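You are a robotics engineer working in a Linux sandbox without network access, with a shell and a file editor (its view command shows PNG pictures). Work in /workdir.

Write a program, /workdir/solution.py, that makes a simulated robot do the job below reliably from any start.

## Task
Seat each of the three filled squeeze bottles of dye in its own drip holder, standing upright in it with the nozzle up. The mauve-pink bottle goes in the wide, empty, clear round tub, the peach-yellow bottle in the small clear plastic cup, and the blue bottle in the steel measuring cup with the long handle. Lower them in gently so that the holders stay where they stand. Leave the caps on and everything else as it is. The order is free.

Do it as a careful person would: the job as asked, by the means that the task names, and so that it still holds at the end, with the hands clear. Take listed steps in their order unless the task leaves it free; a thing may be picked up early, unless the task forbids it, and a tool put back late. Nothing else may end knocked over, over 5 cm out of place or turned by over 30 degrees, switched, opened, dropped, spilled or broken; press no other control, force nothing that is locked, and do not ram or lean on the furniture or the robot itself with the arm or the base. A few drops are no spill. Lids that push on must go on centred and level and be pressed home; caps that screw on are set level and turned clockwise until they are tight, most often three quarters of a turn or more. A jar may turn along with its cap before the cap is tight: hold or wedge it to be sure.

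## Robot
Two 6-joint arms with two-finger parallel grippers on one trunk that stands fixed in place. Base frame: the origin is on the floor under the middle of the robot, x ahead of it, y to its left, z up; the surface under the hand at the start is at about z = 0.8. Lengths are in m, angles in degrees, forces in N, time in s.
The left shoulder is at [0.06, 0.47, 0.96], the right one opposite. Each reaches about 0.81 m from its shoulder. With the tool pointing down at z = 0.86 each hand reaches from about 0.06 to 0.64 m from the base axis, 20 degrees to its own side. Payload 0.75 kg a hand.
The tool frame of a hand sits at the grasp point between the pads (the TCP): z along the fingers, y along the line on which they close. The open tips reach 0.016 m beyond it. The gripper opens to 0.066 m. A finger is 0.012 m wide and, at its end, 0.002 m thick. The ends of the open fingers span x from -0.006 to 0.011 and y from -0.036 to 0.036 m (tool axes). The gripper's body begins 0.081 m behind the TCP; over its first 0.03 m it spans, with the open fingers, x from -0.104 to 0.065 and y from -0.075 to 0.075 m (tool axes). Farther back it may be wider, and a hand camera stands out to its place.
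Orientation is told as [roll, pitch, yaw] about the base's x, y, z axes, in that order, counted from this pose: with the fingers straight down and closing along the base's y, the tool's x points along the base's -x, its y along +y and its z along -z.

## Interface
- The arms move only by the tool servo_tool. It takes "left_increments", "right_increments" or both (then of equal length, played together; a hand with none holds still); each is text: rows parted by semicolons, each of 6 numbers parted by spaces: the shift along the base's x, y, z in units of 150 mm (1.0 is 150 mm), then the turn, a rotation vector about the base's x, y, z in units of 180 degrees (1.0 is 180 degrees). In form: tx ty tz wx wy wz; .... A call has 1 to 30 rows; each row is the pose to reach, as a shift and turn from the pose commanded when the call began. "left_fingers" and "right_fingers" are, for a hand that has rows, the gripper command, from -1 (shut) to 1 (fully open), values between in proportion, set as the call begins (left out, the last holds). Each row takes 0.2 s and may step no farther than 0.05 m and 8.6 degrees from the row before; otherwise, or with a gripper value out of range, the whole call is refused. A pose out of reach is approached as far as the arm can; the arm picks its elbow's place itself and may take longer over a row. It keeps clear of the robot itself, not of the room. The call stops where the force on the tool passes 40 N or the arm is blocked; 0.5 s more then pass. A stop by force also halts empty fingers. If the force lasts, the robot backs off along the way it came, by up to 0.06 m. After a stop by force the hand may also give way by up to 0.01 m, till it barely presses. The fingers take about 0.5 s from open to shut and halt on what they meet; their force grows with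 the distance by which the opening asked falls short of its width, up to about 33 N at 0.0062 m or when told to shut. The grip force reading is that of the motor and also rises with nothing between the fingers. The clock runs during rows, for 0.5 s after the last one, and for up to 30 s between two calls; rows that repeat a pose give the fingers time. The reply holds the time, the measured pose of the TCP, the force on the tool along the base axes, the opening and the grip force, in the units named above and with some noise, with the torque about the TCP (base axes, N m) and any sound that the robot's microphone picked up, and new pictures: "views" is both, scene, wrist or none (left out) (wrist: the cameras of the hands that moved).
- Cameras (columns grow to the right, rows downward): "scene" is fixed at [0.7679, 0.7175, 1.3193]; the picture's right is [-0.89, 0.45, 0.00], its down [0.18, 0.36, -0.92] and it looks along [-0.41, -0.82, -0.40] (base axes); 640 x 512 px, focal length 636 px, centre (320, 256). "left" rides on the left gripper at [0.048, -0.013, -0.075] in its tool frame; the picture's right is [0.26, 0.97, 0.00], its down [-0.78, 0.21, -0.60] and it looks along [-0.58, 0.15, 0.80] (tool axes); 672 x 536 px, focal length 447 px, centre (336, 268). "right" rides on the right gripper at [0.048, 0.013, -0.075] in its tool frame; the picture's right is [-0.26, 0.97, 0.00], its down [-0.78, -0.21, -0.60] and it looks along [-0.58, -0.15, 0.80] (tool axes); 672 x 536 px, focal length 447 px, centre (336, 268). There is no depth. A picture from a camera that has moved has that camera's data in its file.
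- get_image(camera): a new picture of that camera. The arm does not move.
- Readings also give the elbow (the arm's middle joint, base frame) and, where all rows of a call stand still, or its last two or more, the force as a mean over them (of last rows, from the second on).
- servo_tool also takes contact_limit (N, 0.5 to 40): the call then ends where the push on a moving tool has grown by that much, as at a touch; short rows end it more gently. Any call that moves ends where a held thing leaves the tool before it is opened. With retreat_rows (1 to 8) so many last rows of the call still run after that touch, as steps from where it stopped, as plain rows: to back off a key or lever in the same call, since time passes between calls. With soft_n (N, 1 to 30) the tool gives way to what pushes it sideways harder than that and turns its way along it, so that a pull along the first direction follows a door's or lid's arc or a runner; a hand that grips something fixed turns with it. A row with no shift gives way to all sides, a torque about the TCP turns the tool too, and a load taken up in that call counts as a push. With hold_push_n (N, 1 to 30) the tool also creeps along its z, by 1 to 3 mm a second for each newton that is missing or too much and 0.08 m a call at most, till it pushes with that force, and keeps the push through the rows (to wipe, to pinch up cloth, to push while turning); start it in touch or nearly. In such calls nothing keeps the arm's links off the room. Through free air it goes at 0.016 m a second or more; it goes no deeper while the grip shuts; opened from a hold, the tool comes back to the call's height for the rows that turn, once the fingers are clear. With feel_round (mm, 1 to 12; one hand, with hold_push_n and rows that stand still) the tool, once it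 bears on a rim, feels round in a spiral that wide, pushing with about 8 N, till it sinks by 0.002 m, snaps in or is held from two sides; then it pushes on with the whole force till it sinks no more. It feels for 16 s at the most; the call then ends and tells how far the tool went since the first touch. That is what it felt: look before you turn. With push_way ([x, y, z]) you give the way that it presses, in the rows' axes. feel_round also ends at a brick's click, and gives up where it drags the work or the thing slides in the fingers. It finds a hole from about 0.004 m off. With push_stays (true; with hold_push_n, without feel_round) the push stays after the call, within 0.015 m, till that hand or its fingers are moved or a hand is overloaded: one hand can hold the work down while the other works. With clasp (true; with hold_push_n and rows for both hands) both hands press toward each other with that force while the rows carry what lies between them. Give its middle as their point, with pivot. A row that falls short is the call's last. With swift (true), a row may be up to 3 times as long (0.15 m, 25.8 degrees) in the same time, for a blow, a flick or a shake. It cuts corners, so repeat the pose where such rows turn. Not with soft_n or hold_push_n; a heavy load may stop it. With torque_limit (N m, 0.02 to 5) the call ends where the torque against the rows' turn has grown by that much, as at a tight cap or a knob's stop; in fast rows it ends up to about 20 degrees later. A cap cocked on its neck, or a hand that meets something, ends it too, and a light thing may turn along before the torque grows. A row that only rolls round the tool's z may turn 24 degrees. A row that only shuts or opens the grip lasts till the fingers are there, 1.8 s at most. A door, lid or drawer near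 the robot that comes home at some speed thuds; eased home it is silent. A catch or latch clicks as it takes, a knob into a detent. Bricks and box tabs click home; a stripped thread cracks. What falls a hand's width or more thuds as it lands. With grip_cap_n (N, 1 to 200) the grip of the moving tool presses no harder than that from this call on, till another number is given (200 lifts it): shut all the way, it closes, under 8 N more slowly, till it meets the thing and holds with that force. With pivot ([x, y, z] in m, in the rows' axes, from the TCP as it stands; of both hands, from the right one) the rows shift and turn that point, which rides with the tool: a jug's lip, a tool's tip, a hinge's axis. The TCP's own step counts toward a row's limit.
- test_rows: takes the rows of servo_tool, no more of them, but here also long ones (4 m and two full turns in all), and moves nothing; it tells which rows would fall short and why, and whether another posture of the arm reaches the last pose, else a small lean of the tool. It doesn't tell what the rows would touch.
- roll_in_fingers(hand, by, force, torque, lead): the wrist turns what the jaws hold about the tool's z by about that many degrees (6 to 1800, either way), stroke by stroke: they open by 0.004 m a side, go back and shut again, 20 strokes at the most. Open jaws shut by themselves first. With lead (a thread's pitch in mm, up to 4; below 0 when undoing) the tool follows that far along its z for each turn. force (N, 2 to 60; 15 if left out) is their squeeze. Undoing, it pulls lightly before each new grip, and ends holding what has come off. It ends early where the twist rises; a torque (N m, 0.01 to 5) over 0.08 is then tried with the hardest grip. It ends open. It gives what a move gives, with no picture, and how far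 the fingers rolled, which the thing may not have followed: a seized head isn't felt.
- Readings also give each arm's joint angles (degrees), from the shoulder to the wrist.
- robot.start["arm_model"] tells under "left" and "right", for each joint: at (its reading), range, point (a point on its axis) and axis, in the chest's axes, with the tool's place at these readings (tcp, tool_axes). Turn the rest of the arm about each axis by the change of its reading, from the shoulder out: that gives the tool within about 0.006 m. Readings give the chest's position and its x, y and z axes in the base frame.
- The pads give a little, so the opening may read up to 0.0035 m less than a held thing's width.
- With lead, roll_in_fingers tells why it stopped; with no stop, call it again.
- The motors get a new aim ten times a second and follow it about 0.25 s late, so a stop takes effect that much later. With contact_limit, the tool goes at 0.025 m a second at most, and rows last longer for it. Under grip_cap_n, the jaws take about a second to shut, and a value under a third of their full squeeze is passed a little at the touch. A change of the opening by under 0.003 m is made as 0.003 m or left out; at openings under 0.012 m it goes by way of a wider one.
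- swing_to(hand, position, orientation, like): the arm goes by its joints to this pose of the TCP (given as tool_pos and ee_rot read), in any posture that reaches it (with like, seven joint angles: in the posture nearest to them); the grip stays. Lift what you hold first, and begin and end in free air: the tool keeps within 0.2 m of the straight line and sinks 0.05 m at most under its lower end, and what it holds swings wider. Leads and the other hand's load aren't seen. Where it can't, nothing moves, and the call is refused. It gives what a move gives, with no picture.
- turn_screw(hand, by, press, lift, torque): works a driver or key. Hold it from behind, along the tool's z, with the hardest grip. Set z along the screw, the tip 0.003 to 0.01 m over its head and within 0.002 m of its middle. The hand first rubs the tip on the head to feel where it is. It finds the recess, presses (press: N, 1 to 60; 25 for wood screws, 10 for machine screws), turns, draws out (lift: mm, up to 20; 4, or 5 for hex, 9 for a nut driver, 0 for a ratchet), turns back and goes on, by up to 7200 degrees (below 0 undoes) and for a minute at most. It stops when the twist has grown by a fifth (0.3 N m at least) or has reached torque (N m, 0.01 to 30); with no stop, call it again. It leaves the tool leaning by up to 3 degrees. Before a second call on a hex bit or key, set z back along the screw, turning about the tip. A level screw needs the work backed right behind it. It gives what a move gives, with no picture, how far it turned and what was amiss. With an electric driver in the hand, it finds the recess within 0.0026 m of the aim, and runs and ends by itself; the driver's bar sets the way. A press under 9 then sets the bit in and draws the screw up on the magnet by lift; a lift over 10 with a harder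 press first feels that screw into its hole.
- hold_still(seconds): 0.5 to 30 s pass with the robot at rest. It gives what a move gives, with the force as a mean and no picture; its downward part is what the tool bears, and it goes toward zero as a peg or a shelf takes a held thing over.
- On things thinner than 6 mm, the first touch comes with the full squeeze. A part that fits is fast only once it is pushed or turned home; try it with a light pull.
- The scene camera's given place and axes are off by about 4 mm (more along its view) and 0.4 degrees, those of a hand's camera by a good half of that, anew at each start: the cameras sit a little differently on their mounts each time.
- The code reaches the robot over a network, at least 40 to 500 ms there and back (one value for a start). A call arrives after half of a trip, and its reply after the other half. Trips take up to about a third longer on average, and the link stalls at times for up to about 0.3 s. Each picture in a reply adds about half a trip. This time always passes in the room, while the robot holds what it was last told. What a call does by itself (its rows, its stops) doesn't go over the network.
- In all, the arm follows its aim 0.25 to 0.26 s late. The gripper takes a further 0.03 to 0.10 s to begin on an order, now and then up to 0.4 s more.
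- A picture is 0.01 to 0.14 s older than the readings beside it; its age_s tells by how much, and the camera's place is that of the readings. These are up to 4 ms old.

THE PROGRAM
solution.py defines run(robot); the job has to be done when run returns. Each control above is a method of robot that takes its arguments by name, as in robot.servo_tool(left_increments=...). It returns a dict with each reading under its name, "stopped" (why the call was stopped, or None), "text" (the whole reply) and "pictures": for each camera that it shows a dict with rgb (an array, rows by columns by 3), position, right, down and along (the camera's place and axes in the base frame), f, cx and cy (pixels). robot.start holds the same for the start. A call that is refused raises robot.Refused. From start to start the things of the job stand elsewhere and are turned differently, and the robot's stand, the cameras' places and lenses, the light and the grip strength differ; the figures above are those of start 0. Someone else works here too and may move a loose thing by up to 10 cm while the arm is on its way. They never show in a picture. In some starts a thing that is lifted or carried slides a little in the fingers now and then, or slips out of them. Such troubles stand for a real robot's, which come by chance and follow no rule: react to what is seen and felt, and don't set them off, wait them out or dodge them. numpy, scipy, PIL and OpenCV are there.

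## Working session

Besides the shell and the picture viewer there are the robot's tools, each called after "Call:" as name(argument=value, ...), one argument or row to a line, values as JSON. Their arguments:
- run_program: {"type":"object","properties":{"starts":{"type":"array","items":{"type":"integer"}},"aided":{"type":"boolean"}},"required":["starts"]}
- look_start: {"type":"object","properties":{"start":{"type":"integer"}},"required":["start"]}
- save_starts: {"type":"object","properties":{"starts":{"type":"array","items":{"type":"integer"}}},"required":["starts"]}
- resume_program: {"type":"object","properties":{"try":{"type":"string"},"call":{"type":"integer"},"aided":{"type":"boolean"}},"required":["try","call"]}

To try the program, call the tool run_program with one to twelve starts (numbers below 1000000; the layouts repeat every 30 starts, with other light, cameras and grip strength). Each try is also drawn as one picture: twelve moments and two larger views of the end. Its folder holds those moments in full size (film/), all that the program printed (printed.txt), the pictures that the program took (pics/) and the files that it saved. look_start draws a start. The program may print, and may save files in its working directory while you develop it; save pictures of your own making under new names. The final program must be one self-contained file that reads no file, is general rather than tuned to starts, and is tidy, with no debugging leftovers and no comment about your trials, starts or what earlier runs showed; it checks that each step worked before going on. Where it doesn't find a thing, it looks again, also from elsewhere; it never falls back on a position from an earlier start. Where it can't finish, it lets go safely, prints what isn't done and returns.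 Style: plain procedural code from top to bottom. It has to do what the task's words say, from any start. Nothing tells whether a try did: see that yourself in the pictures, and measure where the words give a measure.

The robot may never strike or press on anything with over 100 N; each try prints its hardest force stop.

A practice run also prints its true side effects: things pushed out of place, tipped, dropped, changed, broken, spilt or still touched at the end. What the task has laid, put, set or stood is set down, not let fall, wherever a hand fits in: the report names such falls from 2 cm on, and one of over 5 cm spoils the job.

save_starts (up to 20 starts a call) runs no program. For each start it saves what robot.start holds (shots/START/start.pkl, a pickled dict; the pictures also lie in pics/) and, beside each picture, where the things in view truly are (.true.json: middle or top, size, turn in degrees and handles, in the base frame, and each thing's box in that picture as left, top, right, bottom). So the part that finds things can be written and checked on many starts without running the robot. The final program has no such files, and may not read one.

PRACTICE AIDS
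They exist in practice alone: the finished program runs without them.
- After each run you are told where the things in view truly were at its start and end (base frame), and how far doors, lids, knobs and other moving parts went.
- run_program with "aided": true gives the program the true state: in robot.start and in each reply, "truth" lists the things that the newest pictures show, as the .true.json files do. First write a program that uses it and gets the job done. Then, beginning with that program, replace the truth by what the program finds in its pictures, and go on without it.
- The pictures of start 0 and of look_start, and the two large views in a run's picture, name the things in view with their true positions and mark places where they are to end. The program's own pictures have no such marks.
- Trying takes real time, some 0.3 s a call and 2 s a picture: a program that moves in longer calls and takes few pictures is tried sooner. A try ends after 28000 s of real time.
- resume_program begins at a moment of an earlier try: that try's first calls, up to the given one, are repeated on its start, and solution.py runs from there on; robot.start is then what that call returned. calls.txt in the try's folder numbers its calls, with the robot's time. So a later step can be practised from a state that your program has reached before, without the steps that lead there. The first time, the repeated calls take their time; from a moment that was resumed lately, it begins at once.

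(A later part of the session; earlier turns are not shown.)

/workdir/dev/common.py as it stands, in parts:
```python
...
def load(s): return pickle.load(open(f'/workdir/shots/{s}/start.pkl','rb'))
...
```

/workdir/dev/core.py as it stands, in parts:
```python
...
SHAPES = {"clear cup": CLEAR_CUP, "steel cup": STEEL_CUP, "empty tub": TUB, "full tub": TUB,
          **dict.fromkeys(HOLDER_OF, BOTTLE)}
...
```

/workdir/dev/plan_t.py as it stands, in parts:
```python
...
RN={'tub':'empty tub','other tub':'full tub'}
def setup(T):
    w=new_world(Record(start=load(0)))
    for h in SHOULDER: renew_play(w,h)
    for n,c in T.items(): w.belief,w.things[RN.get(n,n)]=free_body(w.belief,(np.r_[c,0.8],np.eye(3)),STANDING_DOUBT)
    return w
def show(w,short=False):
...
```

Call:
run_program(
  starts=[40,48,49,60,61,62,63,64,65,66,67,68],
  aided=true,
)

```text
start 40: the program ran to its end; ended at 370 s after 247 calls; force stops 0; side effects: none; picture: runs/011_start40/film.png
truly, at the start (base frame, m): yellow dye bottle middle [0.344, -0.287, 0.885], turned -55.0 degrees; clear mixing cup middle [0.554, -0.305, 0.84], turned -168.0 degrees; fuchsia dye bottle middle [0.474, 0.228, 0.885], turned -160.0 degrees; clean dye tub middle [0.547, 0.099, 0.846], turned -169.0 degrees; turquoise dye bottle middle [0.346, 0.035, 0.885], turned 43.0 degrees; measuring cup middle [0.535, -0.135, 0.826], turned -176.0 degrees; red nozzle tip middle [0.346, 0.035, 1.003], turned 43.0 degrees; nozzle cap middle [0.346, 0.035, 0.982], turned 43.0 degrees; red nozzle tip middle [0.344, -0.287, 1.003], turned -55.0 degrees; nozzle cap middle [0.344, -0.287, 0.982], turned -55.0 degrees; red nozzle tip middle [0.474, 0.228, 1.003], turned -160.0 degrees; nozzle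 cap middle [0.474, 0.228, 0.982], turned -160.0 degrees
truly, at the end (base frame, m): yellow dye bottle middle [0.555, -0.304, 0.889], turned -49.0 degrees; clear mixing cup middle [0.555, -0.305, 0.84], turned -167.0 degrees; fuchsia dye bottle middle [0.605, 0.143, 0.889], turned -126.0 degrees; clean dye tub middle [0.604, 0.145, 0.846], turned -165.0 degrees; turquoise dye bottle middle [0.578, -0.131, 0.889], turned 26.0 degrees; measuring cup middle [0.535, -0.135, 0.826], turned -176.0 degrees; red nozzle tip middle [0.555, -0.304, 1.007], turned -49.0 degrees; nozzle cap middle [0.555, -0.304, 0.986], turned -49.0 degrees; round dye tub middle [0.446, -0.501, 0.846], turned -80.0 degrees; pink cloth bundle middle [0.446, -0.502, 0.834]; red nozzle tip middle [0.578, -0.131, 1.007], turned 26.0 degrees; nozzle cap middle [0.578, -0.131, 0.986], turned 26.0 degrees

start 48: the program ran to its end; ended at 403 s after 218 calls; force stops 0; side effects: none; picture: runs/011_start48/film.png
truly, at the start (base frame, m): yellow dye bottle middle [0.375, -0.104, 0.885], turned 165.0 degrees; clear mixing cup middle [0.639, -0.145, 0.84], turned -11.0 degrees; fuchsia dye bottle middle [0.377, 0.224, 0.885], turned -28.0 degrees; clean dye tub middle [0.573, 0.331, 0.846], turned 70.0 degrees; turquoise dye bottle middle [0.326, 0.131, 0.885], turned -138.0 degrees; measuring cup middle [0.513, -0.032, 0.826], turned -82.0 degrees; red nozzle tip middle [0.375, -0.104, 1.003], turned 165.0 degrees; red nozzle tip middle [0.326, 0.131, 1.003], turned -138.0 degrees; red nozzle tip middle [0.377, 0.224, 1.003], turned -28.0 degrees; nozzle cap middle [0.375, -0.104, 0.982], turned 165.0 degrees; nozzle cap middle [0.326, 0.131, 0.982], turned -138.0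 degrees; nozzle cap middle [0.377, 0.224, 0.982], turned -28.0 degrees; round dye tub middle [0.446, -0.401, 0.846], turned -80.0 degrees; pink cloth bundle middle [0.446, -0.402, 0.834]
truly, at the end (base frame, m): yellow dye bottle middle [0.64, -0.146, 0.889], turned 120.0 degrees; clear mixing cup middle [0.64, -0.146, 0.84], turned -12.0 degrees; fuchsia dye bottle middle [0.575, 0.329, 0.889], turned -25.0 degrees; clean dye tub middle [0.573, 0.331, 0.846], turned 70.0 degrees; turquoise dye bottle middle [0.509, 0.011, 0.889], turned -157.0 degrees; measuring cup middle [0.513, -0.032, 0.826], turned -82.0 degrees; red nozzle tip middle [0.575, 0.329, 1.006], turned -25.0 degrees; nozzle cap middle [0.575, 0.329, 0.985], turned -25.0 degrees; round dye tub middle [0.446, -0.401, 0.846], turned -80.0 degrees; pink cloth bundle middle [0.446, -0.402, 0.834]

start 49: the program ran to its end; ended at 368 s after 223 calls; force stops 0; side effects: none; picture: runs/011_start49/film.png
truly, at the start (base frame, m): yellow dye bottle middle [0.322, -0.215, 0.885], turned -29.0 degrees; clear mixing cup middle [0.694, -0.138, 0.84], turned -21.0 degrees; fuchsia dye bottle middle [0.345, 0.368, 0.885], turned 155.0 degrees; clean dye tub middle [0.566, 0.159, 0.846], turned 151.0 degrees; turquoise dye bottle middle [0.43, -0.01, 0.885], turned -35.0 degrees; measuring cup middle [0.445, -0.106, 0.826], turned 176.0 degrees; red nozzle tip middle [0.322, -0.215, 1.003], turned -29.0 degrees; nozzle cap middle [0.322, -0.215, 0.982], turned -29.0 degrees; red nozzle tip middle [0.43, -0.01, 1.003], turned -35.0 degrees; red nozzle tip middle [0.345, 0.368, 1.003], turned 155.0 degrees; nozzle cap middle [0.43, -0.01, 0.982], turned -35.0 degrees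; nozzle cap middle [0.345, 0.368, 0.982], turned 155.0 degrees; round dye tub middle [0.446, -0.401, 0.846], turned -80.0 degrees; pink cloth bundle middle [0.446, -0.402, 0.834]
truly, at the end (base frame, m): yellow dye bottle middle [0.695, -0.139, 0.889], turned -6.0 degrees; clear mixing cup middle [0.694, -0.139, 0.84], turned -21.0 degrees; fuchsia dye bottle middle [0.567, 0.158, 0.889], turned -120.0 degrees; clean dye tub middle [0.566, 0.159, 0.846], turned 151.0 degrees; turquoise dye bottle middle [0.489, -0.106, 0.889], turned -39.0 degrees; measuring cup middle [0.445, -0.106, 0.826], turned 176.0 degrees; round dye tub middle [0.446, -0.401, 0.846], turned -80.0 degrees; pink cloth bundle middle [0.446, -0.402, 0.834]; red nozzle tip middle [0.489, -0.106, 1.007], turned -39.0 degrees; red nozzle tip middle [0.567, 0.158, 1.006], turned -120.0 degrees; nozzle cap middle [0.489, -0.106, 0.986], turned -39.0 degrees; nozzle cap middle [0.567, 0.158, 0.985], turned -120.0 degrees

start 60: the program ran to its end; ended at 434 s after 224 calls; force stops 0; side effects: none; picture: runs/011_start60/film.png
truly, at the start (base frame, m): yellow dye bottle middle [0.327, -0.079, 0.885], turned -119.0 degrees; clear mixing cup middle [0.56, -0.264, 0.84], turned -92.0 degrees; fuchsia dye bottle middle [0.367, 0.14, 0.885], turned -95.0 degrees; clean dye tub middle [0.571, 0.232, 0.846], turned 16.0 degrees; turquoise dye bottle middle [0.276, 0.17, 0.885], turned 30.0 degrees; measuring cup middle [0.643, -0.064, 0.826], turned -69.0 degrees; red nozzle tip middle [0.327, -0.079, 1.003], turned -119.0 degrees; red nozzle tip middle [0.276, 0.17, 1.003], turned 30.0 degrees; nozzle cap middle [0.327, -0.079, 0.982], turned -119.0 degrees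; nozzle cap middle [0.276, 0.17, 0.982], turned 30.0 degrees; red nozzle tip middle [0.367, 0.14, 1.003], turned -95.0 degrees; nozzle cap middle [0.367, 0.14, 0.982], turned -95.0 degrees; round dye tub middle [0.396, -0.401, 0.846], turned -80.0 degrees; pink cloth bundle middle [0.396, -0.402, 0.834]
truly, at the end (base frame, m): yellow dye bottle middle [0.561, -0.264, 0.889], turned -172.0 degrees; clear mixing cup middle [0.561, -0.264, 0.84], turned -91.0 degrees; fuchsia dye bottle middle [0.573, 0.229, 0.889], turned -98.0 degrees; clean dye tub middle [0.571, 0.232, 0.846], turned 16.0 degrees; turquoise dye bottle middle [0.629, -0.024, 0.889], turned 17.0 degrees; measuring cup middle [0.644, -0.063, 0.826], turned -69.0 degrees; red nozzle tip middle [0.561, -0.264, 1.007], turned -172.0 degrees; round dye tub middle [0.396, -0.401, 0.846], turned -80.0 degrees; pink cloth bundle middle [0.396, -0.402, 0.834]; nozzle cap middle [0.561, -0.264, 0.986], turned -172.0 degrees; red nozzle tip middle [0.573, 0.229, 1.006], turned -98.0 degrees; nozzle cap middle [0.573, 0.229, 0.985], turned -98.0 degrees

start 61: the program ran to its end; ended at 431 s after 246 calls; force stops 0; side effects: none; picture: runs/011_start61/film.png
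truly, at the start (base frame, m): yellow dye bottle middle [0.391, -0.317, 0.885], turned 169.0 degrees; clear mixing cup middle [0.528, -0.219, 0.84], turned 68.0 degrees; fuchsia dye bottle middle [0.488, 0.142, 0.885], turned 101.0 degrees; clean dye tub middle [0.542, 0.305, 0.846], turned 27.0 degrees; turquoise dye bottle middle [0.411, 0.068, 0.885], turned 100.0 degrees; measuring cup middle [0.413, -0.06, 0.826], turned -168.0 degrees; red nozzle tip middle [0.411, 0.068, 1.003], turned 100.0 degrees; nozzle cap middle [0.411, 0.068, 0.982], turned 100.0 degrees; red nozzle tip middle [0.391, -0.317, 1.003], turned 169.0 degrees; nozzle cap middle [0.391, -0.317, 0.982], turned 169.0 degrees; red nozzle tip middle [0.488, 0.142, 1.003], turned 101.0 degrees; nozzle cap middle [0.488, 0.142, 0.982], turned 101.0 degrees; round dye tub middle [0.396, -0.451, 0.846], turned -80.0 degrees; pink cloth bundle middle [0.396, -0.452, 0.834]
truly, at the end (base frame, m): yellow dye bottle middle [0.53, -0.218, 0.889], turned 134.0 degrees; clear mixing cup middle [0.529, -0.218, 0.84], turned 67.0 degrees; fuchsia dye bottle middle [0.541, 0.304, 0.889], turned 170.0 degrees; clean dye tub middle [0.542, 0.305, 0.846], turned 27.0 degrees; turquoise dye bottle middle [0.457, -0.05, 0.889], turned 51.0 degrees; measuring cup middle [0.413, -0.06, 0.826], turned -168.0 degrees; red nozzle tip middle [0.541, 0.304, 1.006], turned 170.0 degrees; nozzle cap middle [0.541, 0.304, 0.985], turned 170.0 degrees; red nozzle tip middle [0.53, -0.218, 1.007], turned 134.0 degrees; round dye tub middle [0.396, -0.451, 0.846], turned -80.0 degrees; nozzle cap middle [0.53, -0.218, 0.986], turned 134.0 degrees; pink cloth bundle middle [0.396, -0.452, 0.834]; red nozzle tip middle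 [0.457, -0.05, 1.007], turned 51.0 degrees

start 62: the program ran to its end; ended at 365 s after 213 calls; force stops 0; side effects: none; picture: runs/011_start62/film.png
truly, at the start (base frame, m): yellow dye bottle middle [0.32, -0.071, 0.885], turned 24.0 degrees; clear mixing cup middle [0.589, -0.256, 0.84], turned -2.0 degrees; fuchsia dye bottle middle [0.337, 0.144, 0.885], turned 75.0 degrees; clean dye tub middle [0.543, 0.174, 0.846], turned 91.0 degrees; turquoise dye bottle middle [0.303, 0.064, 0.885], turned 56.0 degrees; measuring cup middle [0.588, -0.007, 0.826], turned -103.0 degrees; red nozzle tip middle [0.303, 0.064, 1.003], turned 56.0 degrees; red nozzle tip middle [0.337, 0.144, 1.003], turned 75.0 degrees; nozzle cap middle [0.303, 0.064, 0.982], turned 56.0 degrees; red nozzle tip middle [0.32, -0.071, 1.003], turned 24.0 degrees; nozzle cap middle [0.337, 0.144, 0.982], turned 75.0 degrees; nozzle cap middle [0.32, -0.071, 0.982], turned 24.0 degrees; round dye tub middle [0.396, -0.401, 0.846], turned -80.0 degrees; pink cloth bundle middle [0.396, -0.402, 0.834]
truly, at the end (base frame, m): yellow dye bottle middle [0.59, -0.258, 0.889], turned 64.0 degrees; clear mixing cup middle [0.59, -0.258, 0.84], turned -2.0 degrees; fuchsia dye bottle middle [0.545, 0.174, 0.889], turned 109.0 degrees; clean dye tub middle [0.543, 0.174, 0.846], turned 91.0 degrees; turquoise dye bottle middle [0.6, 0.034, 0.889], turned 52.0 degrees; measuring cup middle [0.588, -0.007, 0.826], turned -103.0 degrees; round dye tub middle [0.396, -0.401, 0.846], turned -80.0 degrees; pink cloth bundle middle [0.396, -0.402, 0.834]; red nozzle tip middle [0.591, -0.258, 1.007], turned 64.0 degrees; nozzle cap middle [0.591, -0.258, 0.986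], turned 64.0 degrees; red nozzle tip middle [0.545, 0.174, 1.006], turned 109.0 degrees; nozzle cap middle [0.545, 0.174, 0.985], turned 109.0 degrees; square dye tub middle [0.581, -0.404, 0.838], turned -86.0 degrees; red cloth bundle middle [0.581, -0.404, 0.827]

start 63: the program ran to its end; ended at 544 s after 321 calls; force stops 0; side effects: none; picture: runs/011_start63/film.png
truly, at the start (base frame, m): yellow dye bottle middle [0.392, -0.229, 0.885], turned -13.0 degrees; clear mixing cup middle [0.577, -0.237, 0.84], turned -131.0 degrees; fuchsia dye bottle middle [0.348, 0.31, 0.885], turned -10.0 degrees; clean dye tub middle [0.624, 0.312, 0.846], turned -84.0 degrees; turquoise dye bottle middle [0.369, -0.022, 0.885], turned -70.0 degrees; measuring cup middle [0.568, 0.04, 0.826], turned 140.0 degrees; red nozzle tip middle [0.369, -0.022, 1.003], turned -70.0 degrees; nozzle cap middle [0.369, -0.022, 0.982], turned -70.0 degrees; red nozzle tip middle [0.392, -0.229, 1.003], turned -13.0 degrees; red nozzle tip middle [0.348, 0.31, 1.003], turned -10.0 degrees; nozzle cap middle [0.392, -0.229, 0.982], turned -13.0 degrees; nozzle cap middle [0.348, 0.31, 0.982], turned -10.0 degrees
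truly, at the end (base frame, m): yellow dye bottle middle [0.577, -0.234, 0.889], turned -9.0 degrees; clear mixing cup middle [0.577, -0.235, 0.84], turned -131.0 degrees; fuchsia dye bottle middle [0.625, 0.311, 0.889], turned -26.0 degrees; clean dye tub middle [0.624, 0.312, 0.846], turned -84.0 degrees; turquoise dye bottle middle [0.6, 0.011, 0.889], turned -102.0 degrees; measuring cup middle [0.568, 0.04, 0.826], turned 140.0 degrees; red nozzle tip middle [0.577, -0.234, 1.007], turned -9.0 degrees; round dye tub middle [0.446, -0.401, 0.846], turned -80.0 degrees; pink cloth bundle middle [0.446, -0.402, 0.834]; nozzle cap middle [0.577, -0.234, 0.986], turned -9.0 degrees; red nozzle tip middle [0.625, 0.311, 1.006], turned -26.0 degrees; nozzle cap middle [0.625, 0.311, 0.985], turned -26.0 degrees

start 64: the program ran to its end; ended at 309 s after 209 calls; force stops 0; side effects: none; picture: runs/011_start64/film.png
truly, at the start (base frame, m): yellow dye bottle middle [0.4, -0.351, 0.885], turned 169.0 degrees; clear mixing cup middle [0.541, -0.358, 0.84], turned -85.0 degrees; fuchsia dye bottle middle [0.275, 0.046, 0.885], turned -150.0 degrees; clean dye tub middle [0.539, 0.181, 0.846], turned -1.0 degrees; turquoise dye bottle middle [0.307, -0.091, 0.885], turned 89.0 degrees; measuring cup middle [0.549, -0.141, 0.826], turned 35.0 degrees; red nozzle tip middle [0.275, 0.046, 1.003], turned -150.0 degrees; nozzle cap middle [0.275, 0.046, 0.982], turned -150.0 degrees; red nozzle tip middle [0.307, -0.091, 1.003], turned 89.0 degrees; nozzle cap middle [0.307, -0.091, 0.982], turned 89.0 degrees; red nozzle tip middle [0.4, -0.351, 1.003], turned 169.0 degrees; nozzle cap middle [0.4, -0.351, 0.982], turned 169.0 degrees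; round dye tub middle [0.396, -0.501, 0.846], turned -80.0 degrees
truly, at the end (base frame, m): yellow dye bottle middle [0.542, -0.358, 0.889], turned 178.0 degrees; clear mixing cup middle [0.542, -0.358, 0.84], turned -84.0 degrees; fuchsia dye bottle middle [0.54, 0.179, 0.889], turned 167.0 degrees; clean dye tub middle [0.539, 0.181, 0.846], turned -1.0 degrees; turquoise dye bottle middle [0.516, -0.162, 0.889], turned 87.0 degrees; measuring cup middle [0.549, -0.141, 0.826], turned 35.0 degrees; red nozzle tip middle [0.542, -0.358, 1.007], turned 178.0 degrees; nozzle cap middle [0.542, -0.358, 0.986], turned 178.0 degrees; round dye tub middle [0.396, -0.501, 0.846], turned -80.0 degrees; pink cloth bundle middle [0.396, -0.502, 0.834]; red nozzle tip middle [0.54, 0.179, 1.006], turned 167.0 degrees; red nozzle tip middle [0.516, -0.162, 1.007], turned 87.0 degrees; nozzle cap middle [0.54, 0.179, 0.985], turned 167.0 degrees; nozzle cap middle [0.516, -0.162, 0.986], turned 87.0 degrees

start 65: the program ran to its end; ended at 310 s after 210 calls; force stops 0; side effects: none; picture: runs/011_start65/film.png
truly, at the start (base frame, m): yellow dye bottle middle [0.325, -0.245, 0.885], turned 12.0 degrees; clear mixing cup middle [0.421, -0.15, 0.84], turned 8.0 degrees; fuchsia dye bottle middle [0.481, 0.336, 0.885], turned -55.0 degrees; clean dye tub middle [0.526, 0.158, 0.846], turned 101.0 degrees; turquoise dye bottle middle [0.331, 0.168, 0.885], turned 139.0 degrees; measuring cup middle [0.576, -0.045, 0.826], turned 28.0 degrees; red nozzle tip middle [0.331, 0.168, 1.003], turned 139.0 degrees; nozzle cap middle [0.331, 0.168, 0.982], turned 139.0 degrees; red nozzle tip middle [0.328, -0.245, 1.003], turned 12.0 degrees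; nozzle cap middle [0.327, -0.245, 0.982], turned 12.0 degrees; red nozzle tip middle [0.481, 0.336, 1.003], turned -55.0 degrees; nozzle cap middle [0.481, 0.336, 0.982], turned -55.0 degrees; round dye tub middle [0.446, -0.401, 0.846], turned -80.0 degrees; pink cloth bundle middle [0.446, -0.402, 0.834]
truly, at the end (base frame, m): yellow dye bottle middle [0.422, -0.149, 0.889], turned 24.0 degrees; clear mixing cup middle [0.422, -0.149, 0.84], turned 8.0 degrees; fuchsia dye bottle middle [0.527, 0.156, 0.889], turned -5.0 degrees; clean dye tub middle [0.526, 0.158, 0.846], turned 101.0 degrees; turquoise dye bottle middle [0.539, -0.064, 0.889], turned 136.0 degrees; measuring cup middle [0.576, -0.044, 0.826], turned 28.0 degrees; red nozzle tip middle [0.422, -0.149, 1.007], turned 24.0 degrees; nozzle cap middle [0.422, -0.149, 0.986], turned 24.0 degrees; round dye tub middle [0.446, -0.401, 0.846], turned -80.0 degrees; pink cloth bundle middle [0.446, -0.402, 0.834]; red nozzle tip middle [0.527, 0.156, 1.006], turned -5.0 degrees; nozzle cap middle [0.527, 0.156, 0.985], turned -5.0 degrees

start 66: the program ran to its end; ended at 318 s after 216 calls; force stops 0; side effects: none; picture: runs/011_start66/film.png
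truly, at the start (base frame, m): yellow dye bottle middle [0.442, -0.139, 0.885], turned 149.0 degrees; clear mixing cup middle [0.579, -0.284, 0.84], turned 21.0 degrees; fuchsia dye bottle middle [0.35, 0.243, 0.885], turned 111.0 degrees; clean dye tub middle [0.615, 0.271, 0.846], turned -3.0 degrees; turquoise dye bottle middle [0.527, 0.074, 0.885], turned 68.0 degrees; measuring cup middle [0.687, -0.119, 0.826], turned -63.0 degrees; red nozzle tip middle [0.35, 0.243, 1.003], turned 111.0 degrees; nozzle cap middle [0.35, 0.243, 0.982], turned 111.0 degrees; red nozzle tip middle [0.442, -0.139, 1.003], turned 149.0 degrees; nozzle cap middle [0.442, -0.139, 0.982], turned 149.0 degrees; red nozzle tip middle [0.527, 0.074, 1.003], turned 68.0 degrees; nozzle cap middle [0.527, 0.074, 0.982], turned 68.0 degrees
truly, at the end (base frame, m): yellow dye bottle middle [0.579, -0.283, 0.889], turned 138.0 degrees; clear mixing cup middle [0.579, -0.283, 0.84], turned 21.0 degrees; fuchsia dye bottle middle [0.615, 0.267, 0.889], turned 103.0 degrees; clean dye tub middle [0.615, 0.271, 0.846], turned -3.0 degrees; turquoise dye bottle middle [0.67, -0.082, 0.889], turned 11.0 degrees; measuring cup middle [0.687, -0.119, 0.826], turned -63.0 degrees; red nozzle tip middle [0.579, -0.283, 1.007], turned 138.0 degrees; nozzle cap middle [0.579, -0.283, 0.986], turned 138.0 degrees; round dye tub middle [0.446, -0.451, 0.846], turned -80.0 degrees; pink cloth bundle middle [0.446, -0.452, 0.834]; red nozzle tip middle [0.615, 0.267, 1.006], turned 103.0 degrees; nozzle cap middle [0.615, 0.267, 0.985], turned 103.0 degrees

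start 67: the program ran to its end; ended at 347 s after 218 calls; force stops 0; side effects: none; picture: runs/011_start67/film.png
truly, at the start (base frame, m): yellow dye bottle middle [0.5, -0.348, 0.885], turned 86.0 degrees; clear mixing cup middle [0.597, -0.287, 0.84], turned -73.0 degrees; fuchsia dye bottle middle [0.45, 0.145, 0.885], turned 81.0 degrees; clean dye tub middle [0.578, 0.144, 0.846], turned -11.0 degrees; turquoise dye bottle middle [0.376, -0.031, 0.885], turned 78.0 degrees; measuring cup middle [0.549, -0.097, 0.826], turned 28.0 degrees; red nozzle tip middle [0.376, -0.031, 1.003], turned 78.0 degrees; nozzle cap middle [0.376, -0.031, 0.982], turned 78.0 degrees; red nozzle tip middle [0.45, 0.145, 1.003], turned 81.0 degrees; nozzle cap middle [0.45, 0.145, 0.982], turned 81.0 degrees; red nozzle tip middle [0.5, -0.348, 1.003], turned 86.0 degrees; nozzle cap middle [0.5, -0.348, 0.982], turned 86.0 degrees; round dye tub middle [0.396, -0.501, 0.846], turned -80.0 degrees; pink cloth bundle middle [0.396, -0.502, 0.834]
truly, at the end (base frame, m): yellow dye bottle middle [0.598, -0.287, 0.889], turned 109.0 degrees; clear mixing cup middle [0.598, -0.286, 0.84], turned -73.0 degrees; fuchsia dye bottle middle [0.579, 0.143, 0.889], turned 76.0 degrees; clean dye tub middle [0.578, 0.144, 0.846], turned -11.0 degrees; turquoise dye bottle middle [0.513, -0.112, 0.889], turned 3.0 degrees; measuring cup middle [0.549, -0.097, 0.826], turned 28.0 degrees; round dye tub middle [0.396, -0.501, 0.846], turned -80.0 degrees; pink cloth bundle middle [0.396, -0.502, 0.834]; red nozzle tip middle [0.598, -0.287, 1.007], turned 109.0 degrees; nozzle cap middle [0.598, -0.287, 0.986], turned 109.0 degrees; red nozzle tip middle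 [0.513, -0.112, 1.007], turned 3.0 degrees; nozzle cap middle [0.513, -0.112, 0.986], turned 3.0 degrees; red nozzle tip middle [0.579, 0.143, 1.006], turned 76.0 degrees; nozzle cap middle [0.579, 0.143, 0.985], turned 76.0 degrees

start 68: the program ran to its end; ended at 312 s after 216 calls; force stops 0; side effects: none; picture: runs/011_start68/film.png
truly, at the start (base frame, m): yellow dye bottle middle [0.416, -0.309, 0.885], turned -69.0 degrees; clear mixing cup middle [0.584, -0.311, 0.84], turned 33.0 degrees; fuchsia dye bottle middle [0.473, 0.246, 0.885], turned -92.0 degrees; clean dye tub middle [0.544, 0.082, 0.846], turned 18.0 degrees; turquoise dye bottle middle [0.376, -0.17, 0.885], turned -153.0 degrees; measuring cup middle [0.59, -0.137, 0.826], turned -154.0 degrees; red nozzle tip middle [0.376, -0.17, 1.003], turned -153.0 degrees; red nozzle tip middle [0.416, -0.309, 1.003], turned -69.0 degrees; nozzle cap middle [0.376, -0.17, 0.982], turned -153.0 degrees; nozzle cap middle [0.416, -0.309, 0.982], turned -69.0 degrees; red nozzle tip middle [0.473, 0.246, 1.003], turned -92.0 degrees; nozzle cap middle [0.473, 0.246, 0.982], turned -92.0 degrees; round dye tub middle [0.396, -0.501, 0.846], turned -80.0 degrees; pink cloth bundle middle [0.396, -0.502, 0.834]; square dye tub middle [0.581, -0.504, 0.838], turned -86.0 degrees; red cloth bundle middle [0.581, -0.504, 0.827]
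truly, at the end (base frame, m): yellow dye bottle middle [0.586, -0.312, 0.889], turned -61.0 degrees; clear mixing cup middle [0.586, -0.312, 0.84], turned 33.0 degrees; fuchsia dye bottle middle [0.544, 0.081, 0.889], turned -84.0 degrees; clean dye tub middle [0.544, 0.082, 0.846], turned 18.0 degrees; turquoise dye bottle middle [0.63, -0.118, 0.889], turned -125.0 degrees; measuring cup middle [0.59, -0.137, 0.826], turned -154.0 degrees; red nozzle tip middle [0.586, -0.312, 1.007], turned -61.0 degrees; round dye tub middle [0.396, -0.501, 0.846], turned -80.0 degrees; nozzle cap middle [0.586, -0.312, 0.986], turned -61.0 degrees; pink cloth bundle middle [0.396, -0.502, 0.834]
```

```bash
cd /workdir && python3 dev/events.py 011; sed -E 's/(clear|steel|empty|full ) [0-9.]+\/[0-9.]+\([-0-9,]+\) ?//g' runs/011_start63/diag.txt | grep -E "PLAN|False|put_down|held|survey|!!" | cut -c1-170 | head -60
```

```text
start40 S7 |m:L45 new-empty@L3 carry@38 !! 42 stopped: stopped in row 8 (left hand): the held thing le carry@45 seat@45 PUTDOWN new-mauve@L6 |y:R45 |b:R45 |m:L35 | off 2 tilt 0 calls 247 clock 369.5 cpu 45
start48 S7 |y:R35 |b:R35 |m:L45 | off 3 tilt 1 calls 218 clock 402.2 cpu 44
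start49 S7 |m:L45 |y:R25 |b:R45 | off 4 tilt 1 calls 223 clock 367.4 cpu 57
start60 S7 |y:R45 |b:R20 |m:L45 | off 2 tilt 2 calls 224 clock 433.5 cpu 40
start61 S7 |b:R45 |m:L45 |y:R45 !! 165 stopped: stopped in row 10 (right hand): the held thing carry@168 seat@168 PUTDOWN |y:R45 | off 3 tilt 1 calls 246 clock 430.7 cpu 45
start62 S7 |m:L45 |y:R45 |b:L25 | off 4 tilt 1 calls 213 clock 364.5 cpu 38
start63 S7 |m:L45 |y:R45 |b:L25 !! 165 stopped: stopped in row 11 (left hand): the held thing  carry@168 seat@168 PUTDOWN |b:L30 carry@198 seat@198 PUTDOWN |b:L25 !! 239 stopped: stopped in row 8 (left hand): the held thing l carry@242 seat@242 PUTDOWN |b:L30 | off 2 tilt 1 calls 321 clock 543.4 cpu 56
start64 S7 |m:L45 |y:R45 |b:R45 | off 3 tilt 1 calls 209 clock 308.8 cpu 39
start65 S7 |b:R30 |m:L45 |y:R45 | off 2 tilt 2 calls 210 clock 309.8 cpu 37
start66 S7 |m:L40 |y:R45 |b:R20 | off 4 tilt 0 calls 216 clock 317.9 cpu 45
start67 S7 |m:L40 |y:R45 |b:R45 | off 4 tilt 1 calls 218 clock 347.2 cpu 61
start68 S7 |b:R35 |m:L45 |y:R45 | off 2 tilt 1 calls 216 clock 311.4 cpu 37
survey call 22 {'clear cup': ('[570.4 -243.4]', '[-6.7 -6.4 0.8]'), 'steel cup': ('[596.3 5.9]', '[-3.7 -7.3 -0.3]'), 'blue bottle': ('[364.9 -26.7]', '[-4.2 -4.8 0.0]'),
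PLAN ('mauve bottle', 'left', 'pitch 45', 'cost 0.99')
    held: rel [-275.6 1.3 0.4] tilt [0.3 0.1] slide [0.2 0.4] [0.1 -0.0 0.2] gap 0.0473 TRUE rel [-275.0 -2.0 0.0] tilt 0
    held: rel [-276.4 0.5 126.9] tilt [0.5 0.3] slide [0.1 0.3] [0.3 -0.0 -0.2] gap 0.0473 TRUE rel [-277.0 -4.0 126.0] tilt 1
    held: rel [-2.6 -8.9 138.9] tilt [0.4 1.6] slide [0.2 0.0] [-0.1 -0.1 0.2] gap 0.0473 TRUE rel [-2.0 -7.0 140.0] tilt 2
    held: rel [0.3 1.9 109.6] tilt [0.1 -0.1] slide [0.2 0.0] [-0.1 -0.1 0.8] gap 0.0473 TRUE rel [1.0 2.0 109.0] tilt 0
    held: rel [-0.8 0.4 78.3] tilt [0.0 -0.1] slide [0.1 -0.0] [-0.1 -0.1 1.2] gap 0.0473 TRUE rel [-1.0 0.0 78.0] tilt 0
    held: rel [-0.8 0.4 17.9] tilt [0.2 -0.1] slide [0.1 0.1] [-0.0 -0.1 0.8] gap 0.0473 TRUE rel [0.0 0.0 18.0] tilt 0
    held: rel [1.5 -1.0 3.7] tilt [-0.1 0.0] slide [0.1 0.4] [-0.0 -0.1 0.8] gap 0.0470 TRUE rel [1.0 -1.0 4.0] tilt 0
PLAN ('yellow bottle', 'right', 'pitch 45', 'cost 0.65')
    held: rel [-184.9 7.6 -1.0] tilt [0.4 0.3] slide [0.0 0.2] [-0.1 0.0 0.2] gap 0.0466 TRUE rel [-185.0 6.0 1.0] tilt 1
    held: rel [-184.3 6.7 123.3] tilt [0.1 0.1] slide [0.0 0.1] [-0.2 0.0 -0.5] gap 0.0466 TRUE rel [-184.0 5.0 126.0] tilt 2
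    held: rel [-1.4 2.7 133.4] tilt [-0.6 -1.7] slide [0.2 -0.2] [-0.2 0.0 -0.2] gap 0.0466 TRUE rel [-3.0 -1.0 134.0] tilt 3
    held: rel [-0.0 0.3 95.9] tilt [-0.2 -0.0] slide [0.3 -0.3] [-0.2 -0.0 -0.4] gap 0.0466 TRUE rel [-1.0 0.0 97.0] tilt 1
    held: rel [-1.1 0.2 67.5] tilt [0.2 -0.0] slide [0.4 -0.4] [-0.2 -0.0 -0.4] gap 0.0466 TRUE rel [-1.0 0.0 68.0] tilt 1
    held: rel [-0.9 -1.2 18.4] tilt [0.2 0.1] slide [0.4 -0.3] [-0.3 -0.0 0.0] gap 0.0466 TRUE rel [-1.0 -1.0 19.0] tilt 1
    held: rel [-0.3 5.3 0.0] tilt [0.1 -0.6] slide [0.7 0.2] [-0.4 0.0 -2.3] gap 0.0462 TRUE rel [0.0 0.0 4.0] tilt 0
PLAN ('blue bottle', 'left', 'pitch 25', 'cost 0.81')
    held: rel [-232.7 -35.0 1.0] tilt [0.5 0.1] slide [0.1 0.5] [0.2 -0.0 0.2] gap 0.0470 TRUE rel [-231.2 -38.0 1.0] tilt 1
   !! call 165 stopped: stopped in row 11 (left hand): the held thing left the tool; the commanded pose is now the measured one | stopped in row 11 (left hand): the held 
 carry -> False call 168 gaps [0.0, 0.0659]
 seat -> False call 168 gaps [0.0, 0.0659]
 put_down -> None call 168 gaps [0.0, 0.0659]
PLAN ('blue bottle', 'left', 'pitch 30', 'cost 0.78')
    held: rel [-219.2 -25.7 0.8] tilt [0.2 0.0] slide [0.0 -0.2] [0.7 -0.0 -0.0] gap 0.0462 TRUE rel [-218.2 -29.0 0.0] tilt 1
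    held: rel [-219.0 -27.4 96.9] tilt [-1.2 0.3] slide [-0.1 -1.5] [0.5 -0.0 -29.6] gap 0.0462 TRUE rel [-220.2 -30.0 96.0] tilt 2
 carry -> False call 198 gaps [0.0462, 0.0659]
 seat -> False call 198 gaps [0.0462, 0.0659]
    held: rel [-221.4 -28.1 -0.3] tilt [-0.2 -0.1] slide [0.1 -1.3] [0.3 -0.0 -30.9] gap 0.0462 TRUE rel [-221.2 -32.0 0.0] tilt 1
 put_down -> None call 209 gaps [0.0462, 0.0659]
PLAN ('blue bottle', 'left', 'pitch 25', 'cost 0.81')
    held: rel [-220.4 -31.6 1.5] tilt [-0.3 0.3] slide [-0.0 -0.5] [0.3 -0.0 0.4] gap 0.0462 TRUE rel [-220.2 -35.0 0.0] tilt 1
   !! call 239 stopped: stopped in row 8 (left hand): the held thing left the tool; the commanded pose is now the measured one | stopped in row 8 (left hand): the held th
 carry -> False call 242 gaps [0.0084, 0.0659]
 seat -> False call 242 gaps [0.0084, 0.0659]
 put_down -> None call 242 gaps [0.0084, 0.0659]
PLAN ('blue bottle', 'left', 'pitch 30', 'cost 0.77')
    held: rel [-214.5 -30.3 0.7] tilt [0.1 -0.1] slide [0.0 -0.2] [0.4 0.0 -0.3] gap 0.0464 TRUE rel [-214.2 -34.0 0.0] tilt 1
    held: rel [-216.6 -31.1 129.6] tilt [0.3 0.3] slide [-0.0 0.2] [0.4 -0.0 -0.1] gap 0.0464 TRUE rel [-216.2 -35.0 129.0] tilt 0
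    held: rel [0.9 -0.5 97.8] tilt [-0.2 -0.4] slide [0.3 0.1] [0.5 -0.1 0.8] gap 0.0464 TRUE rel [0.8 -1.0 97.0] tilt 1
    held: rel [1.3 1.4 68.5] tilt [-0.1 -0.5] slide [0.5 -0.1] [0.6 -0.2 0.7] gap 0.0464 TRUE rel [0.8 -0.0 68.0] tilt 0
    held: rel [0.2 1.4 39.3] tilt [-0.1 -0.4] slide [0.7 -0.1] [0.6 -0.1 0.6] gap 0.0464 TRUE rel [-0.2 -0.0 39.0] tilt 0
    held: rel [1.5 0.2 19.8] tilt [-0.2 -0.2] slide [0.8 -0.1] [0.6 -0.1 0.4] gap 0.0464 TRUE rel [0.8 -1.0 20.0] tilt 0
    held: rel [0.9 0.3 3.8] tilt [-0.3 -0.4] slide [0.9 0.2] [0.6 -0.2 0.2] gap 0.0464 TRUE rel [-0.2 -2.0 4.0] tilt 0
```

```bash
cd /workdir && cat dev/plan_t.py
```

```text
from surv import *
L=pickle.load(open('/workdir/dev/layouts.pkl','rb'))
RN={'tub':'empty tub','other tub':'full tub'}
def setup(T):
    w=new_world(Record(start=load(0)))
    for h in SHOULDER: renew_play(w,h)
    for n,c in T.items(): w.belief,w.things[RN.get(n,n)]=free_body(w.belief,(np.r_[c,0.8],np.eye(3)),STANDING_DOUBT)
    return w
def show(w,short=False):
    waiting=list(HOLDER_OF); t0=time.time(); out=[]
    while waiting and len(out)<6:
        p=next_transfer(w,waiting)
        if not p: out.append('  NO PLAN %s'%waiting); break
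        places=standing_places(w); del places[p.bottle]; room=room_for(w,places); hh=hover_height(p.holder)
        def d(q,h):
            st,j=strain(w,p.hand,*sweep([backed(q,.1),q,raised(q,h)]),room)
            return 'el %3.0f wr %2.0f gap %2.0f'%(j[:,2].min()/DEG,j[:,4].min()/DEG,1000*clearance(p.hand,*sweep([backed(q,.1),q,raised(q,h)]),room)[:,1:].min())
        lr=room_for(w,places,load=p.load); c,way=route(w,p.hand,raised(p.take,LIFT_HEIGHT),raised(p.leave,hh),lr)
        cs=sweep([raised(p.take,LIFT_HEIGHT)]+way); j=strain(w,p.hand,*cs,lr)[1]
        out.append('  %-6s %-5s %s p%2.0f c%.1f | %s | %s | vias %d el %3.0f wr %2.0f gap %2.0f top %.2f'%(p.bottle[:6],p.hand,'' if p.holder else 'RELAY',-np.arcsin(p.take[1][2,2])/DEG,p.cost,d(p.take,LIFT_HEIGHT),d(p.leave,hh),len(way)-1,j[:,2].min()/DEG,j[:,4].min()/DEG,1000*clearance(p.hand,*cs,lr)[:,1:].min(),cs[0][:,2].max()))
        if p.holder: waiting.remove(p.bottle); w.things[p.bottle]=w.things[HOLDER_OF[p.bottle]]
        else: w.belief,w.things[p.bottle]=free_body(w.belief,(p.spot,np.eye(3)),STANDING_DOUBT)
    return out,time.time()-t0
if __name__=='__main__':
  for s in map(int,sys.argv[1:]):
    out,t=show(setup(L[s])); print('layout',s,'t %.1f'%t); print('\n'.join(out))
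```

```bash
cd /workdir && cat > dev/plan_mc.py <<'E'
"""Planner on synthetic layouts: each thing's place is drawn from the seen layouts, jittered; one thing displaced."""
from plan_t import *
def ok(T):
    n=list(T); r={k:SHAPES[RN.get(k,k)].radius for k in n}
    return all(np.linalg.norm(T[a]-T[b])>r[a]+r[b]+0.025 for i,a in enumerate(n) for b in n[:i])
def draw_layout(seed,displace):
    g=np.random.default_rng(seed); keys=list(L)
    while True:
        base=L[keys[g.integers(len(keys))]]; T={}
        for n in base:
            src=L[keys[g.integers(len(keys))]] if g.random()<0.4 else base
            T[n]=np.array(src.get(n,base[n]))+g.normal(size=2)*(0.025 if 'other' not in n else 0)
        if displace:
            n=[k for k in T if 'other' not in k][g.integers(6)]; a=g.uniform(0,2*np.pi); T[n]=T[n]+g.uniform(.06,.1)*np.array([np.cos(a),np.sin(a)])
        if ok(T): return T
if __name__=='__main__':
    for seed in range(int(sys.argv[1]),int(sys.argv[2])):
        T=draw_layout(seed,seed%2); out,t=show(setup(T)); txt='\n'.join(out)
        if 'NO PLAN' in txt or 'RELAY' in txt or t>25:
            print('seed',seed,'t %.0f'%t,{k[:5]:tuple(np.round(v,2).tolist()) for k,v in T.items() if 'other' not in k}); print(txt,flush=True)
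    print('done')
E
cd dev; python3 -c "
import pickle,numpy as np
L=pickle.load(open('layouts.pkl','rb')); print(len(L))
for n in L[0]:
    a=np.array([L[k][n] for k in L if n in L[k]]); print(n,len(a),a.min(0).round(2),a.max(0).round(2))
"; export OMP_NUM_THREADS=1; (timeout 560 python3 plan_mc.py 0 60 > ../view/mc_a.txt & timeout 560 python3 plan_mc.py 60 120 > ../view/mc_b.txt; wait); cat ../view/mc_a.txt ../view/mc_b.txt | cut -c1-200
```

```text
20Traceback (most recent call last):
  File "<string>", line 5, in <module>
    a=np.array([L[k][n] for k in L if n in L[k]]); print(n,len(a),a.min(0).round(2),a.max(0).round(2))
                                           ~^^^
TypeError: list indices must be integers or slices, not dict
Traceback (most recent call last):
  File "/workdir/dev/plan_mc.py", line 18, in <module>
    T=draw_layout(seed,seed%2); out,t=show(setup(T)); txt='\n'.join(out)
  File "/workdir/dev/plan_mc.py", line 9, in draw_layout
    base=L[keys[g.integers(len(keys))]]; T={}
         ~^^^^^^^^^^^^^^^^^^^^^^^^^^^^^
TypeError: list indices must be integers or slices, not dict
Traceback (most recent call last):
  File "/workdir/dev/plan_mc.py", line 18, in <module>
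    T=draw_layout(seed,seed%2); out,t=show(setup(T)); txt='\n'.join(out)
  File "/workdir/dev/plan_mc.py", line 9, in draw_layout
    base=L[keys[g.integers(len(keys))]]; T={}
         ~^^^^^^^^^^^^^^^^^^^^^^^^^^^^^
TypeError: list indices must be integers or slices, not dict
```

```bash
cd /workdir/dev; sed -i 's/keys=list(L)/keys=list(range(len(L)))/' plan_mc.py; python3 -c "
import pickle,numpy as np
L=pickle.load(open('layouts.pkl','rb')); print(len(L))
for n in L[0]:
    a=np.array([l[n] for l in L if n in l]); print(n,len(a),a.min(0).round(2),a.max(0).round(2))
"; export OMP_NUM_THREADS=1; (timeout 560 python3 plan_mc.py 0 60 > ../view/mc_a.txt & timeout 560 python3 plan_mc.py 60 120 > ../view/mc_b.txt; wait); cat ../view/mc_a.txt ../view/mc_b.txt | cut -c1-200
```

```text
20
yellow bottle 20 [ 0.28 -0.35] [ 0.54 -0.07]
clear cup 20 [ 0.42 -0.36] [ 0.69 -0.14]
mauve bottle 20 [0.28 0.05] [0.49 0.37]
tub 20 [0.44 0.08] [0.66 0.33]
blue bottle 20 [ 0.28 -0.17] [0.56 0.17]
steel cup 20 [ 0.39 -0.17] [0.72 0.03]
other tub 20 [ 0.4 -0.5] [ 0.5 -0.4]
done
seed 99 t 7 {'yello': (0.32, -0.2), 'clear': (0.8, -0.2), 'mauve': (0.32, 0.39), 'tub': (0.6, 0.18), 'blue ': (0.35, 0.06), 'steel': (0.49, -0.1)}
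  mauve  left   p45 c1.0 | el 119 wr 73 gap 228 | el  66 wr 33 gap 11 | vias 0 el  66 wr 52 gap 32 top 1.06
  blue b right  p45 c0.4 | el  70 wr 33 gap 60 | el  82 wr 40 gap 41 | vias 0 el  70 wr 48 gap 35 top 1.04
  NO PLAN ['yellow bottle']
done
```

```bash
cd /workdir && sed -E 's/(clear|steel|yello|blue |full ) [0-9.]+\/[0-9.]+\([-0-9,]+\) ?//g' runs/011_start40/diag.txt | sed -n 7,20p | cut -c1-170; python3 - <<'E'
import pickle,glob,re,numpy as np
for f in sorted(glob.glob('/workdir/runs/0[01][0189]_start*/calls.pkl')):
    L=pickle.load(open(f,'rb'))
    for i,(n,kw,r) in enumerate(L):
        if r.get('stopped') and 'left the tool' in r['stopped']:
            h='left' if 'left hand' in r['stopped'] else 'right'
            z0=L[i-1][2][h+'_tool_pos']; z1=r[h+'_tool_pos']
            def near(rng):
                for j in rng:
                    t=[t for t in L[j][2].get('truth') or [] if 'bottle' in t['name'] and np.hypot(t['centre'][0]-z1[0],t['centre'][1]-z1[1])<0.07]
                    if t: return t[0]
            a,b=near(range(i,0,-1)),near(range(i+1,len(L)))
            print(f.split('/')[3],i,r['stopped'][11:17],'rise %.0f'%(1000*(z1[2]-z0[2])),'gap',r[h+'_finger_gap'],'moved %.0f'%(1000*np.hypot(a['centre'][0]-b['centre'][0],a['centre'][1]-b['centre'][1])),'z',b['centre'][2],'tilt',b.get('tilt'))
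E
```

```text
 look 3 call 38 t85 rs: empty 0.68/1.9(7,-1,0)*NEW* mauve 0.53/0.9(7,-1,0)
    held: rel [-129.2 83.0 0.2] tilt [-0.5 -0.3] slide [0.3 -0.1] [-0.0 0.0 -0.0] gap 0.0481 TRUE rel [-130.0 82.0 0.0] tilt 1
 carry -> False call 38 gaps [0.0481, 0.066]
 post_lookout -> True call 38 gaps [0.0481, 0.066]
 look 4 call 41 t87 rs: empty 0.67/1.9(7,-2,0) mauve 0.53/0.9(7,-1,0)
    held: rel [-129.0 83.2 0.0] tilt [-0.5 -0.3] slide [0.4 -0.0] [-0.0 0.0 -0.1] gap 0.0481 TRUE rel [-130.0 82.0 0.0] tilt 1
   !! call 42 stopped: stopped in row 8 (left hand): the held thing left the tool; the commanded pose is now the measured one | stopped in row 8 (left hand): the held thi
 look 5 call 45 t92 rs: mauve 0.26/0.7(9,1,-1) empty 0.68/1.9(9,-1,0) 
 carry -> False call 45 gaps [0.0091, 0.066]
 seat -> False call 45 gaps [0.0091, 0.066]
 put_down -> None call 45 gaps [0.0091, 0.066]
 let_go -> None call 48 gaps [0.066, 0.066]
 look 6 call 52 t99 lrs: mauve 0.68/1.2(9,0,0)*NEW* empty 0.93/2.5(9,-1,0) 
 look 7 call 57 t113 s: mauve 0.51/1.0(9,0,0) empty 0.36/1.0(9,-1,0) Traceback (most recent call last):
  File "<stdin>", line 7, in <module>
KeyError: 'left_tool_pos'
```

```bash
cd /workdir && cat > dev/slips.py <<'E'
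import pickle,glob,sys,numpy as np
for f in sorted(glob.glob(f'/workdir/runs/{sys.argv[1]}_start*/calls.pkl')):
    L=pickle.load(open(f,'rb'))
    for i,(n,kw,r) in enumerate(L):
        if r.get('stopped') and 'left the tool' in r['stopped']:
            h='left' if 'left hand' in r['stopped'] else 'right'
            z0=next(L[j][2][h+'_tool_pos'] for j in range(i-1,0,-1) if h+'_tool_pos' in L[j][2]); z1=r[h+'_tool_pos']
            def near(rng):
                for j in rng:
                    t=[t for t in L[j][2].get('truth') or [] if 'bottle' in t['name'] and np.hypot(t['centre'][0]-z1[0],t['centre'][1]-z1[1])<0.09]
                    if t: return min(t,key=lambda t:np.hypot(t['centre'][0]-z1[0],t['centre'][1]-z1[1]))
            a,b=near(range(i,0,-1)),near(range(i+6,len(L)))
            if a and b: print(f.split('/')[3],i,r['stopped'][11:17],'rise %.0f'%(1000*(z1[2]-z0[2])),'gap',r[h+'_finger_gap'],'moved %.0f'%(1000*np.hypot(a['centre'][0]-b['centre'][0],a['centre'][1]-b['centre'][1])),'z',b['centre'][2],'tilt',b.get('tilt'))
E
python3 dev/slips.py '0[01][01789]'
```

```text
007_start12 110 row 9  rise 91 gap 0.0092 moved 0 z 0.885 tilt 1
008_start33 39 row 9  rise 91 gap 0.0192 moved 2 z 0.885 tilt 1
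009_start12 184 row 10 rise 84 gap 0.0094 moved 3 z 0.885 tilt 0
009_start30 40 row 8  rise 85 gap 0.0109 moved 0 z 0.885 tilt 0
009_start33 113 row 10 rise 99 gap 0.0224 moved 1 z 0.885 tilt 0
010_start40 135 row 4  rise -14 gap 0.0311 moved 4 z 0.994 tilt 1
010_start42 166 row 11 rise 94 gap 0.0099 moved 2 z 0.885 tilt 0
011_start40 42 row 8  rise 84 gap 0.0204 moved 3 z 0.885 tilt 0
011_start61 165 row 10 rise 101 gap 0.0227 moved 1 z 0.885 tilt 0
011_start63 165 row 11 rise 106 gap 0.0172 moved 3 z 0.885 tilt 0
011_start63 239 row 8  rise 80 gap 0.0193 moved 1 z 0.885 tilt 0
```

```bash
cd /workdir && python3 - <<'E'
import pickle,numpy as np
L=pickle.load(open('runs/011_start63/calls.pkl','rb'))
for i in range(160,196):
    n,kw,r=L[i]
    t=[t for t in r.get('truth') or [] if t['name']=='turquoise dye bottle']
    print(i,n,{k:v for k,v in kw.items() if 'incr' not in k},[k[:5] for k in kw if 'incr' in k],r.get('left_tool_pos',''),r.get('left_finger_gap',''),(t[0]['centre'],t[0].get('tilt')) if t else '')
E
```

```text
160 servo_tool {'left_fingers': -1, 'grip_cap_n': 15} ['left_'] [0.3689, -0.0204, 0.9163] 0.047 ([0.368, -0.025, 0.886], 2)
161 servo_tool {} ['right'] [0.3694, -0.0209, 0.9163] 0.047 ([0.369, -0.025, 0.886], 1)
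162 hold_still {'seconds': 0.5} [] [0.3693, -0.0209, 0.9165] 0.047 ([0.369, -0.025, 0.886], 1)
163 get_image {'camera': 'right'} []   ([0.369, -0.025, 0.886], 1)
164 get_image {'camera': 'scene'} []   ([0.369, -0.025, 0.886], 1)
165 servo_tool {} ['left_'] [0.3693, -0.025, 1.022] 0.0172 ([0.383, -0.016, 0.886], 2)
166 hold_still {'seconds': 0.5} [] [0.3692, -0.0251, 1.022] 0.0 ([0.381, -0.014, 0.885], 0)
167 get_image {'camera': 'right'} []   ([0.381, -0.014, 0.885], 0)
168 get_image {'camera': 'scene'} []   ([0.381, -0.014, 0.885], 0)
169 servo_tool {'left_fingers': 1, 'grip_cap_n': 15} ['left_'] [0.3692, -0.0251, 1.0221] 0.0659 ([0.381, -0.014, 0.885], 0)
170 hold_still {'seconds': 0.5} [] [0.3692, -0.0251, 1.0221] 0.0659 ([0.381, -0.014, 0.885], 0)
171 get_image {'camera': 'left'} []   ([0.381, -0.014, 0.885], 0)
172 get_image {'camera': 'right'} []   ([0.381, -0.014, 0.885], 0)
173 get_image {'camera': 'scene'} []   ([0.381, -0.014, 0.885], 0)
174 servo_tool {} ['right'] [0.3691, -0.0251, 1.0221] 0.0659 ([0.381, -0.014, 0.885], 0)
175 servo_tool {} ['left_'] [0.3032, 0.4241, 1.1912] 0.0659 ([0.381, -0.014, 0.885], 0)
176 hold_still {'seconds': 0.5} [] [0.3033, 0.4241, 1.1915] 0.0659 ([0.381, -0.014, 0.885], 0)
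177 get_image {'camera': 'scene'} []   ([0.381, -0.014, 0.885], 0)
178 servo_tool {} ['left_'] [0.2943, 0.0082, 0.9617] 0.0659 ([0.381, -0.014, 0.885], 0)
179 hold_still {'seconds': 0.5} [] [0.2943, 0.0078, 0.962] 0.0659 ([0.381, -0.014, 0.885], 0)
180 get_image {'camera': 'left'} []   ([0.381, -0.014, 0.885], 0)
181 get_image {'camera': 'scene'} []   ([0.381, -0.014, 0.885], 0)
182 servo_tool {} ['left_'] [0.2947, 0.0065, 0.9637] 0.0659 ([0.381, -0.014, 0.885], 0)
183 servo_tool {} ['left_'] [0.3354, -0.0026, 0.9424] 0.0659 ([0.381, -0.014, 0.885], 0)
184 hold_still {'seconds': 0.5} [] [0.3356, -0.0029, 0.9426] 0.0659 ([0.381, -0.014, 0.885], 0)
185 get_image {'camera': 'left'} []   ([0.381, -0.014, 0.885], 0)
186 get_image {'camera': 'scene'} []   ([0.381, -0.014, 0.885], 0)
187 servo_tool {} ['left_'] [0.3367, -0.0036, 0.9418] 0.0659 ([0.381, -0.014, 0.885], 0)
188 servo_tool {} ['left_'] [0.3807, -0.0102, 0.9154] 0.0659 ([0.381, -0.014, 0.885], 0)
189 servo_tool {'left_fingers': -1, 'grip_cap_n': 15} ['left_'] [0.3819, -0.0116, 0.9163] 0.0462 ([0.381, -0.016, 0.885], 1)
190 servo_tool {} ['right'] [0.3823, -0.0121, 0.9163] 0.0462 ([0.381, -0.016, 0.885], 1)
191 hold_still {'seconds': 0.5} [] [0.3822, -0.0122, 0.9163] 0.0462 ([0.382, -0.016, 0.885], 1)
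192 get_image {'camera': 'right'} []   ([0.382, -0.016, 0.885], 1)
193 get_image {'camera': 'scene'} []   ([0.382, -0.016, 0.885], 1)
194 servo_tool {} ['left_'] [0.3805, -0.0134, 1.0133] 0.0462 ([0.379, -0.014, 0.952], 3)
195 servo_tool {} ['left_'] [0.3806, -0.0142, 1.0416] 0.0462 ([0.38, -0.017, 0.98], 2)
```

```bash
cd /workdir && sed -i 's/near(range(i,0,-1))/near(range(i-1,0,-1))/' dev/slips.py && sed -i "s/'tilt',b.get('tilt'))/'tilt',b.get('tilt'),'at stop',near([i])['centre'][2],near([i]).get('tilt'))/" dev/slips.py && python3 dev/slips.py '0[01][01789]'
```

```text
007_start12 110 row 9  rise 91 gap 0.0092 moved 2 z 0.885 tilt 1 at stop 0.885 1
008_start33 39 row 9  rise 91 gap 0.0192 moved 1 z 0.885 tilt 1 at stop 0.885 0
009_start12 184 row 10 rise 84 gap 0.0094 moved 8 z 0.885 tilt 0 at stop 0.886 2
009_start30 40 row 8  rise 85 gap 0.0109 moved 4 z 0.885 tilt 0 at stop 0.885 1
009_start33 113 row 10 rise 99 gap 0.0224 moved 10 z 0.885 tilt 0 at stop 0.885 1
010_start40 135 row 4  rise -14 gap 0.0311 moved 5 z 0.994 tilt 1 at stop 0.889 0
010_start42 166 row 11 rise 94 gap 0.0099 moved 7 z 0.885 tilt 0 at stop 0.885 1
011_start40 42 row 8  rise 84 gap 0.0204 moved 8 z 0.885 tilt 0 at stop 0.886 2
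011_start61 165 row 10 rise 101 gap 0.0227 moved 13 z 0.885 tilt 0 at stop 0.886 2
011_start63 165 row 11 rise 106 gap 0.0172 moved 16 z 0.885 tilt 0 at stop 0.886 2
011_start63 239 row 8  rise 80 gap 0.0193 moved 6 z 0.885 tilt 0 at stop 0.885 0
```

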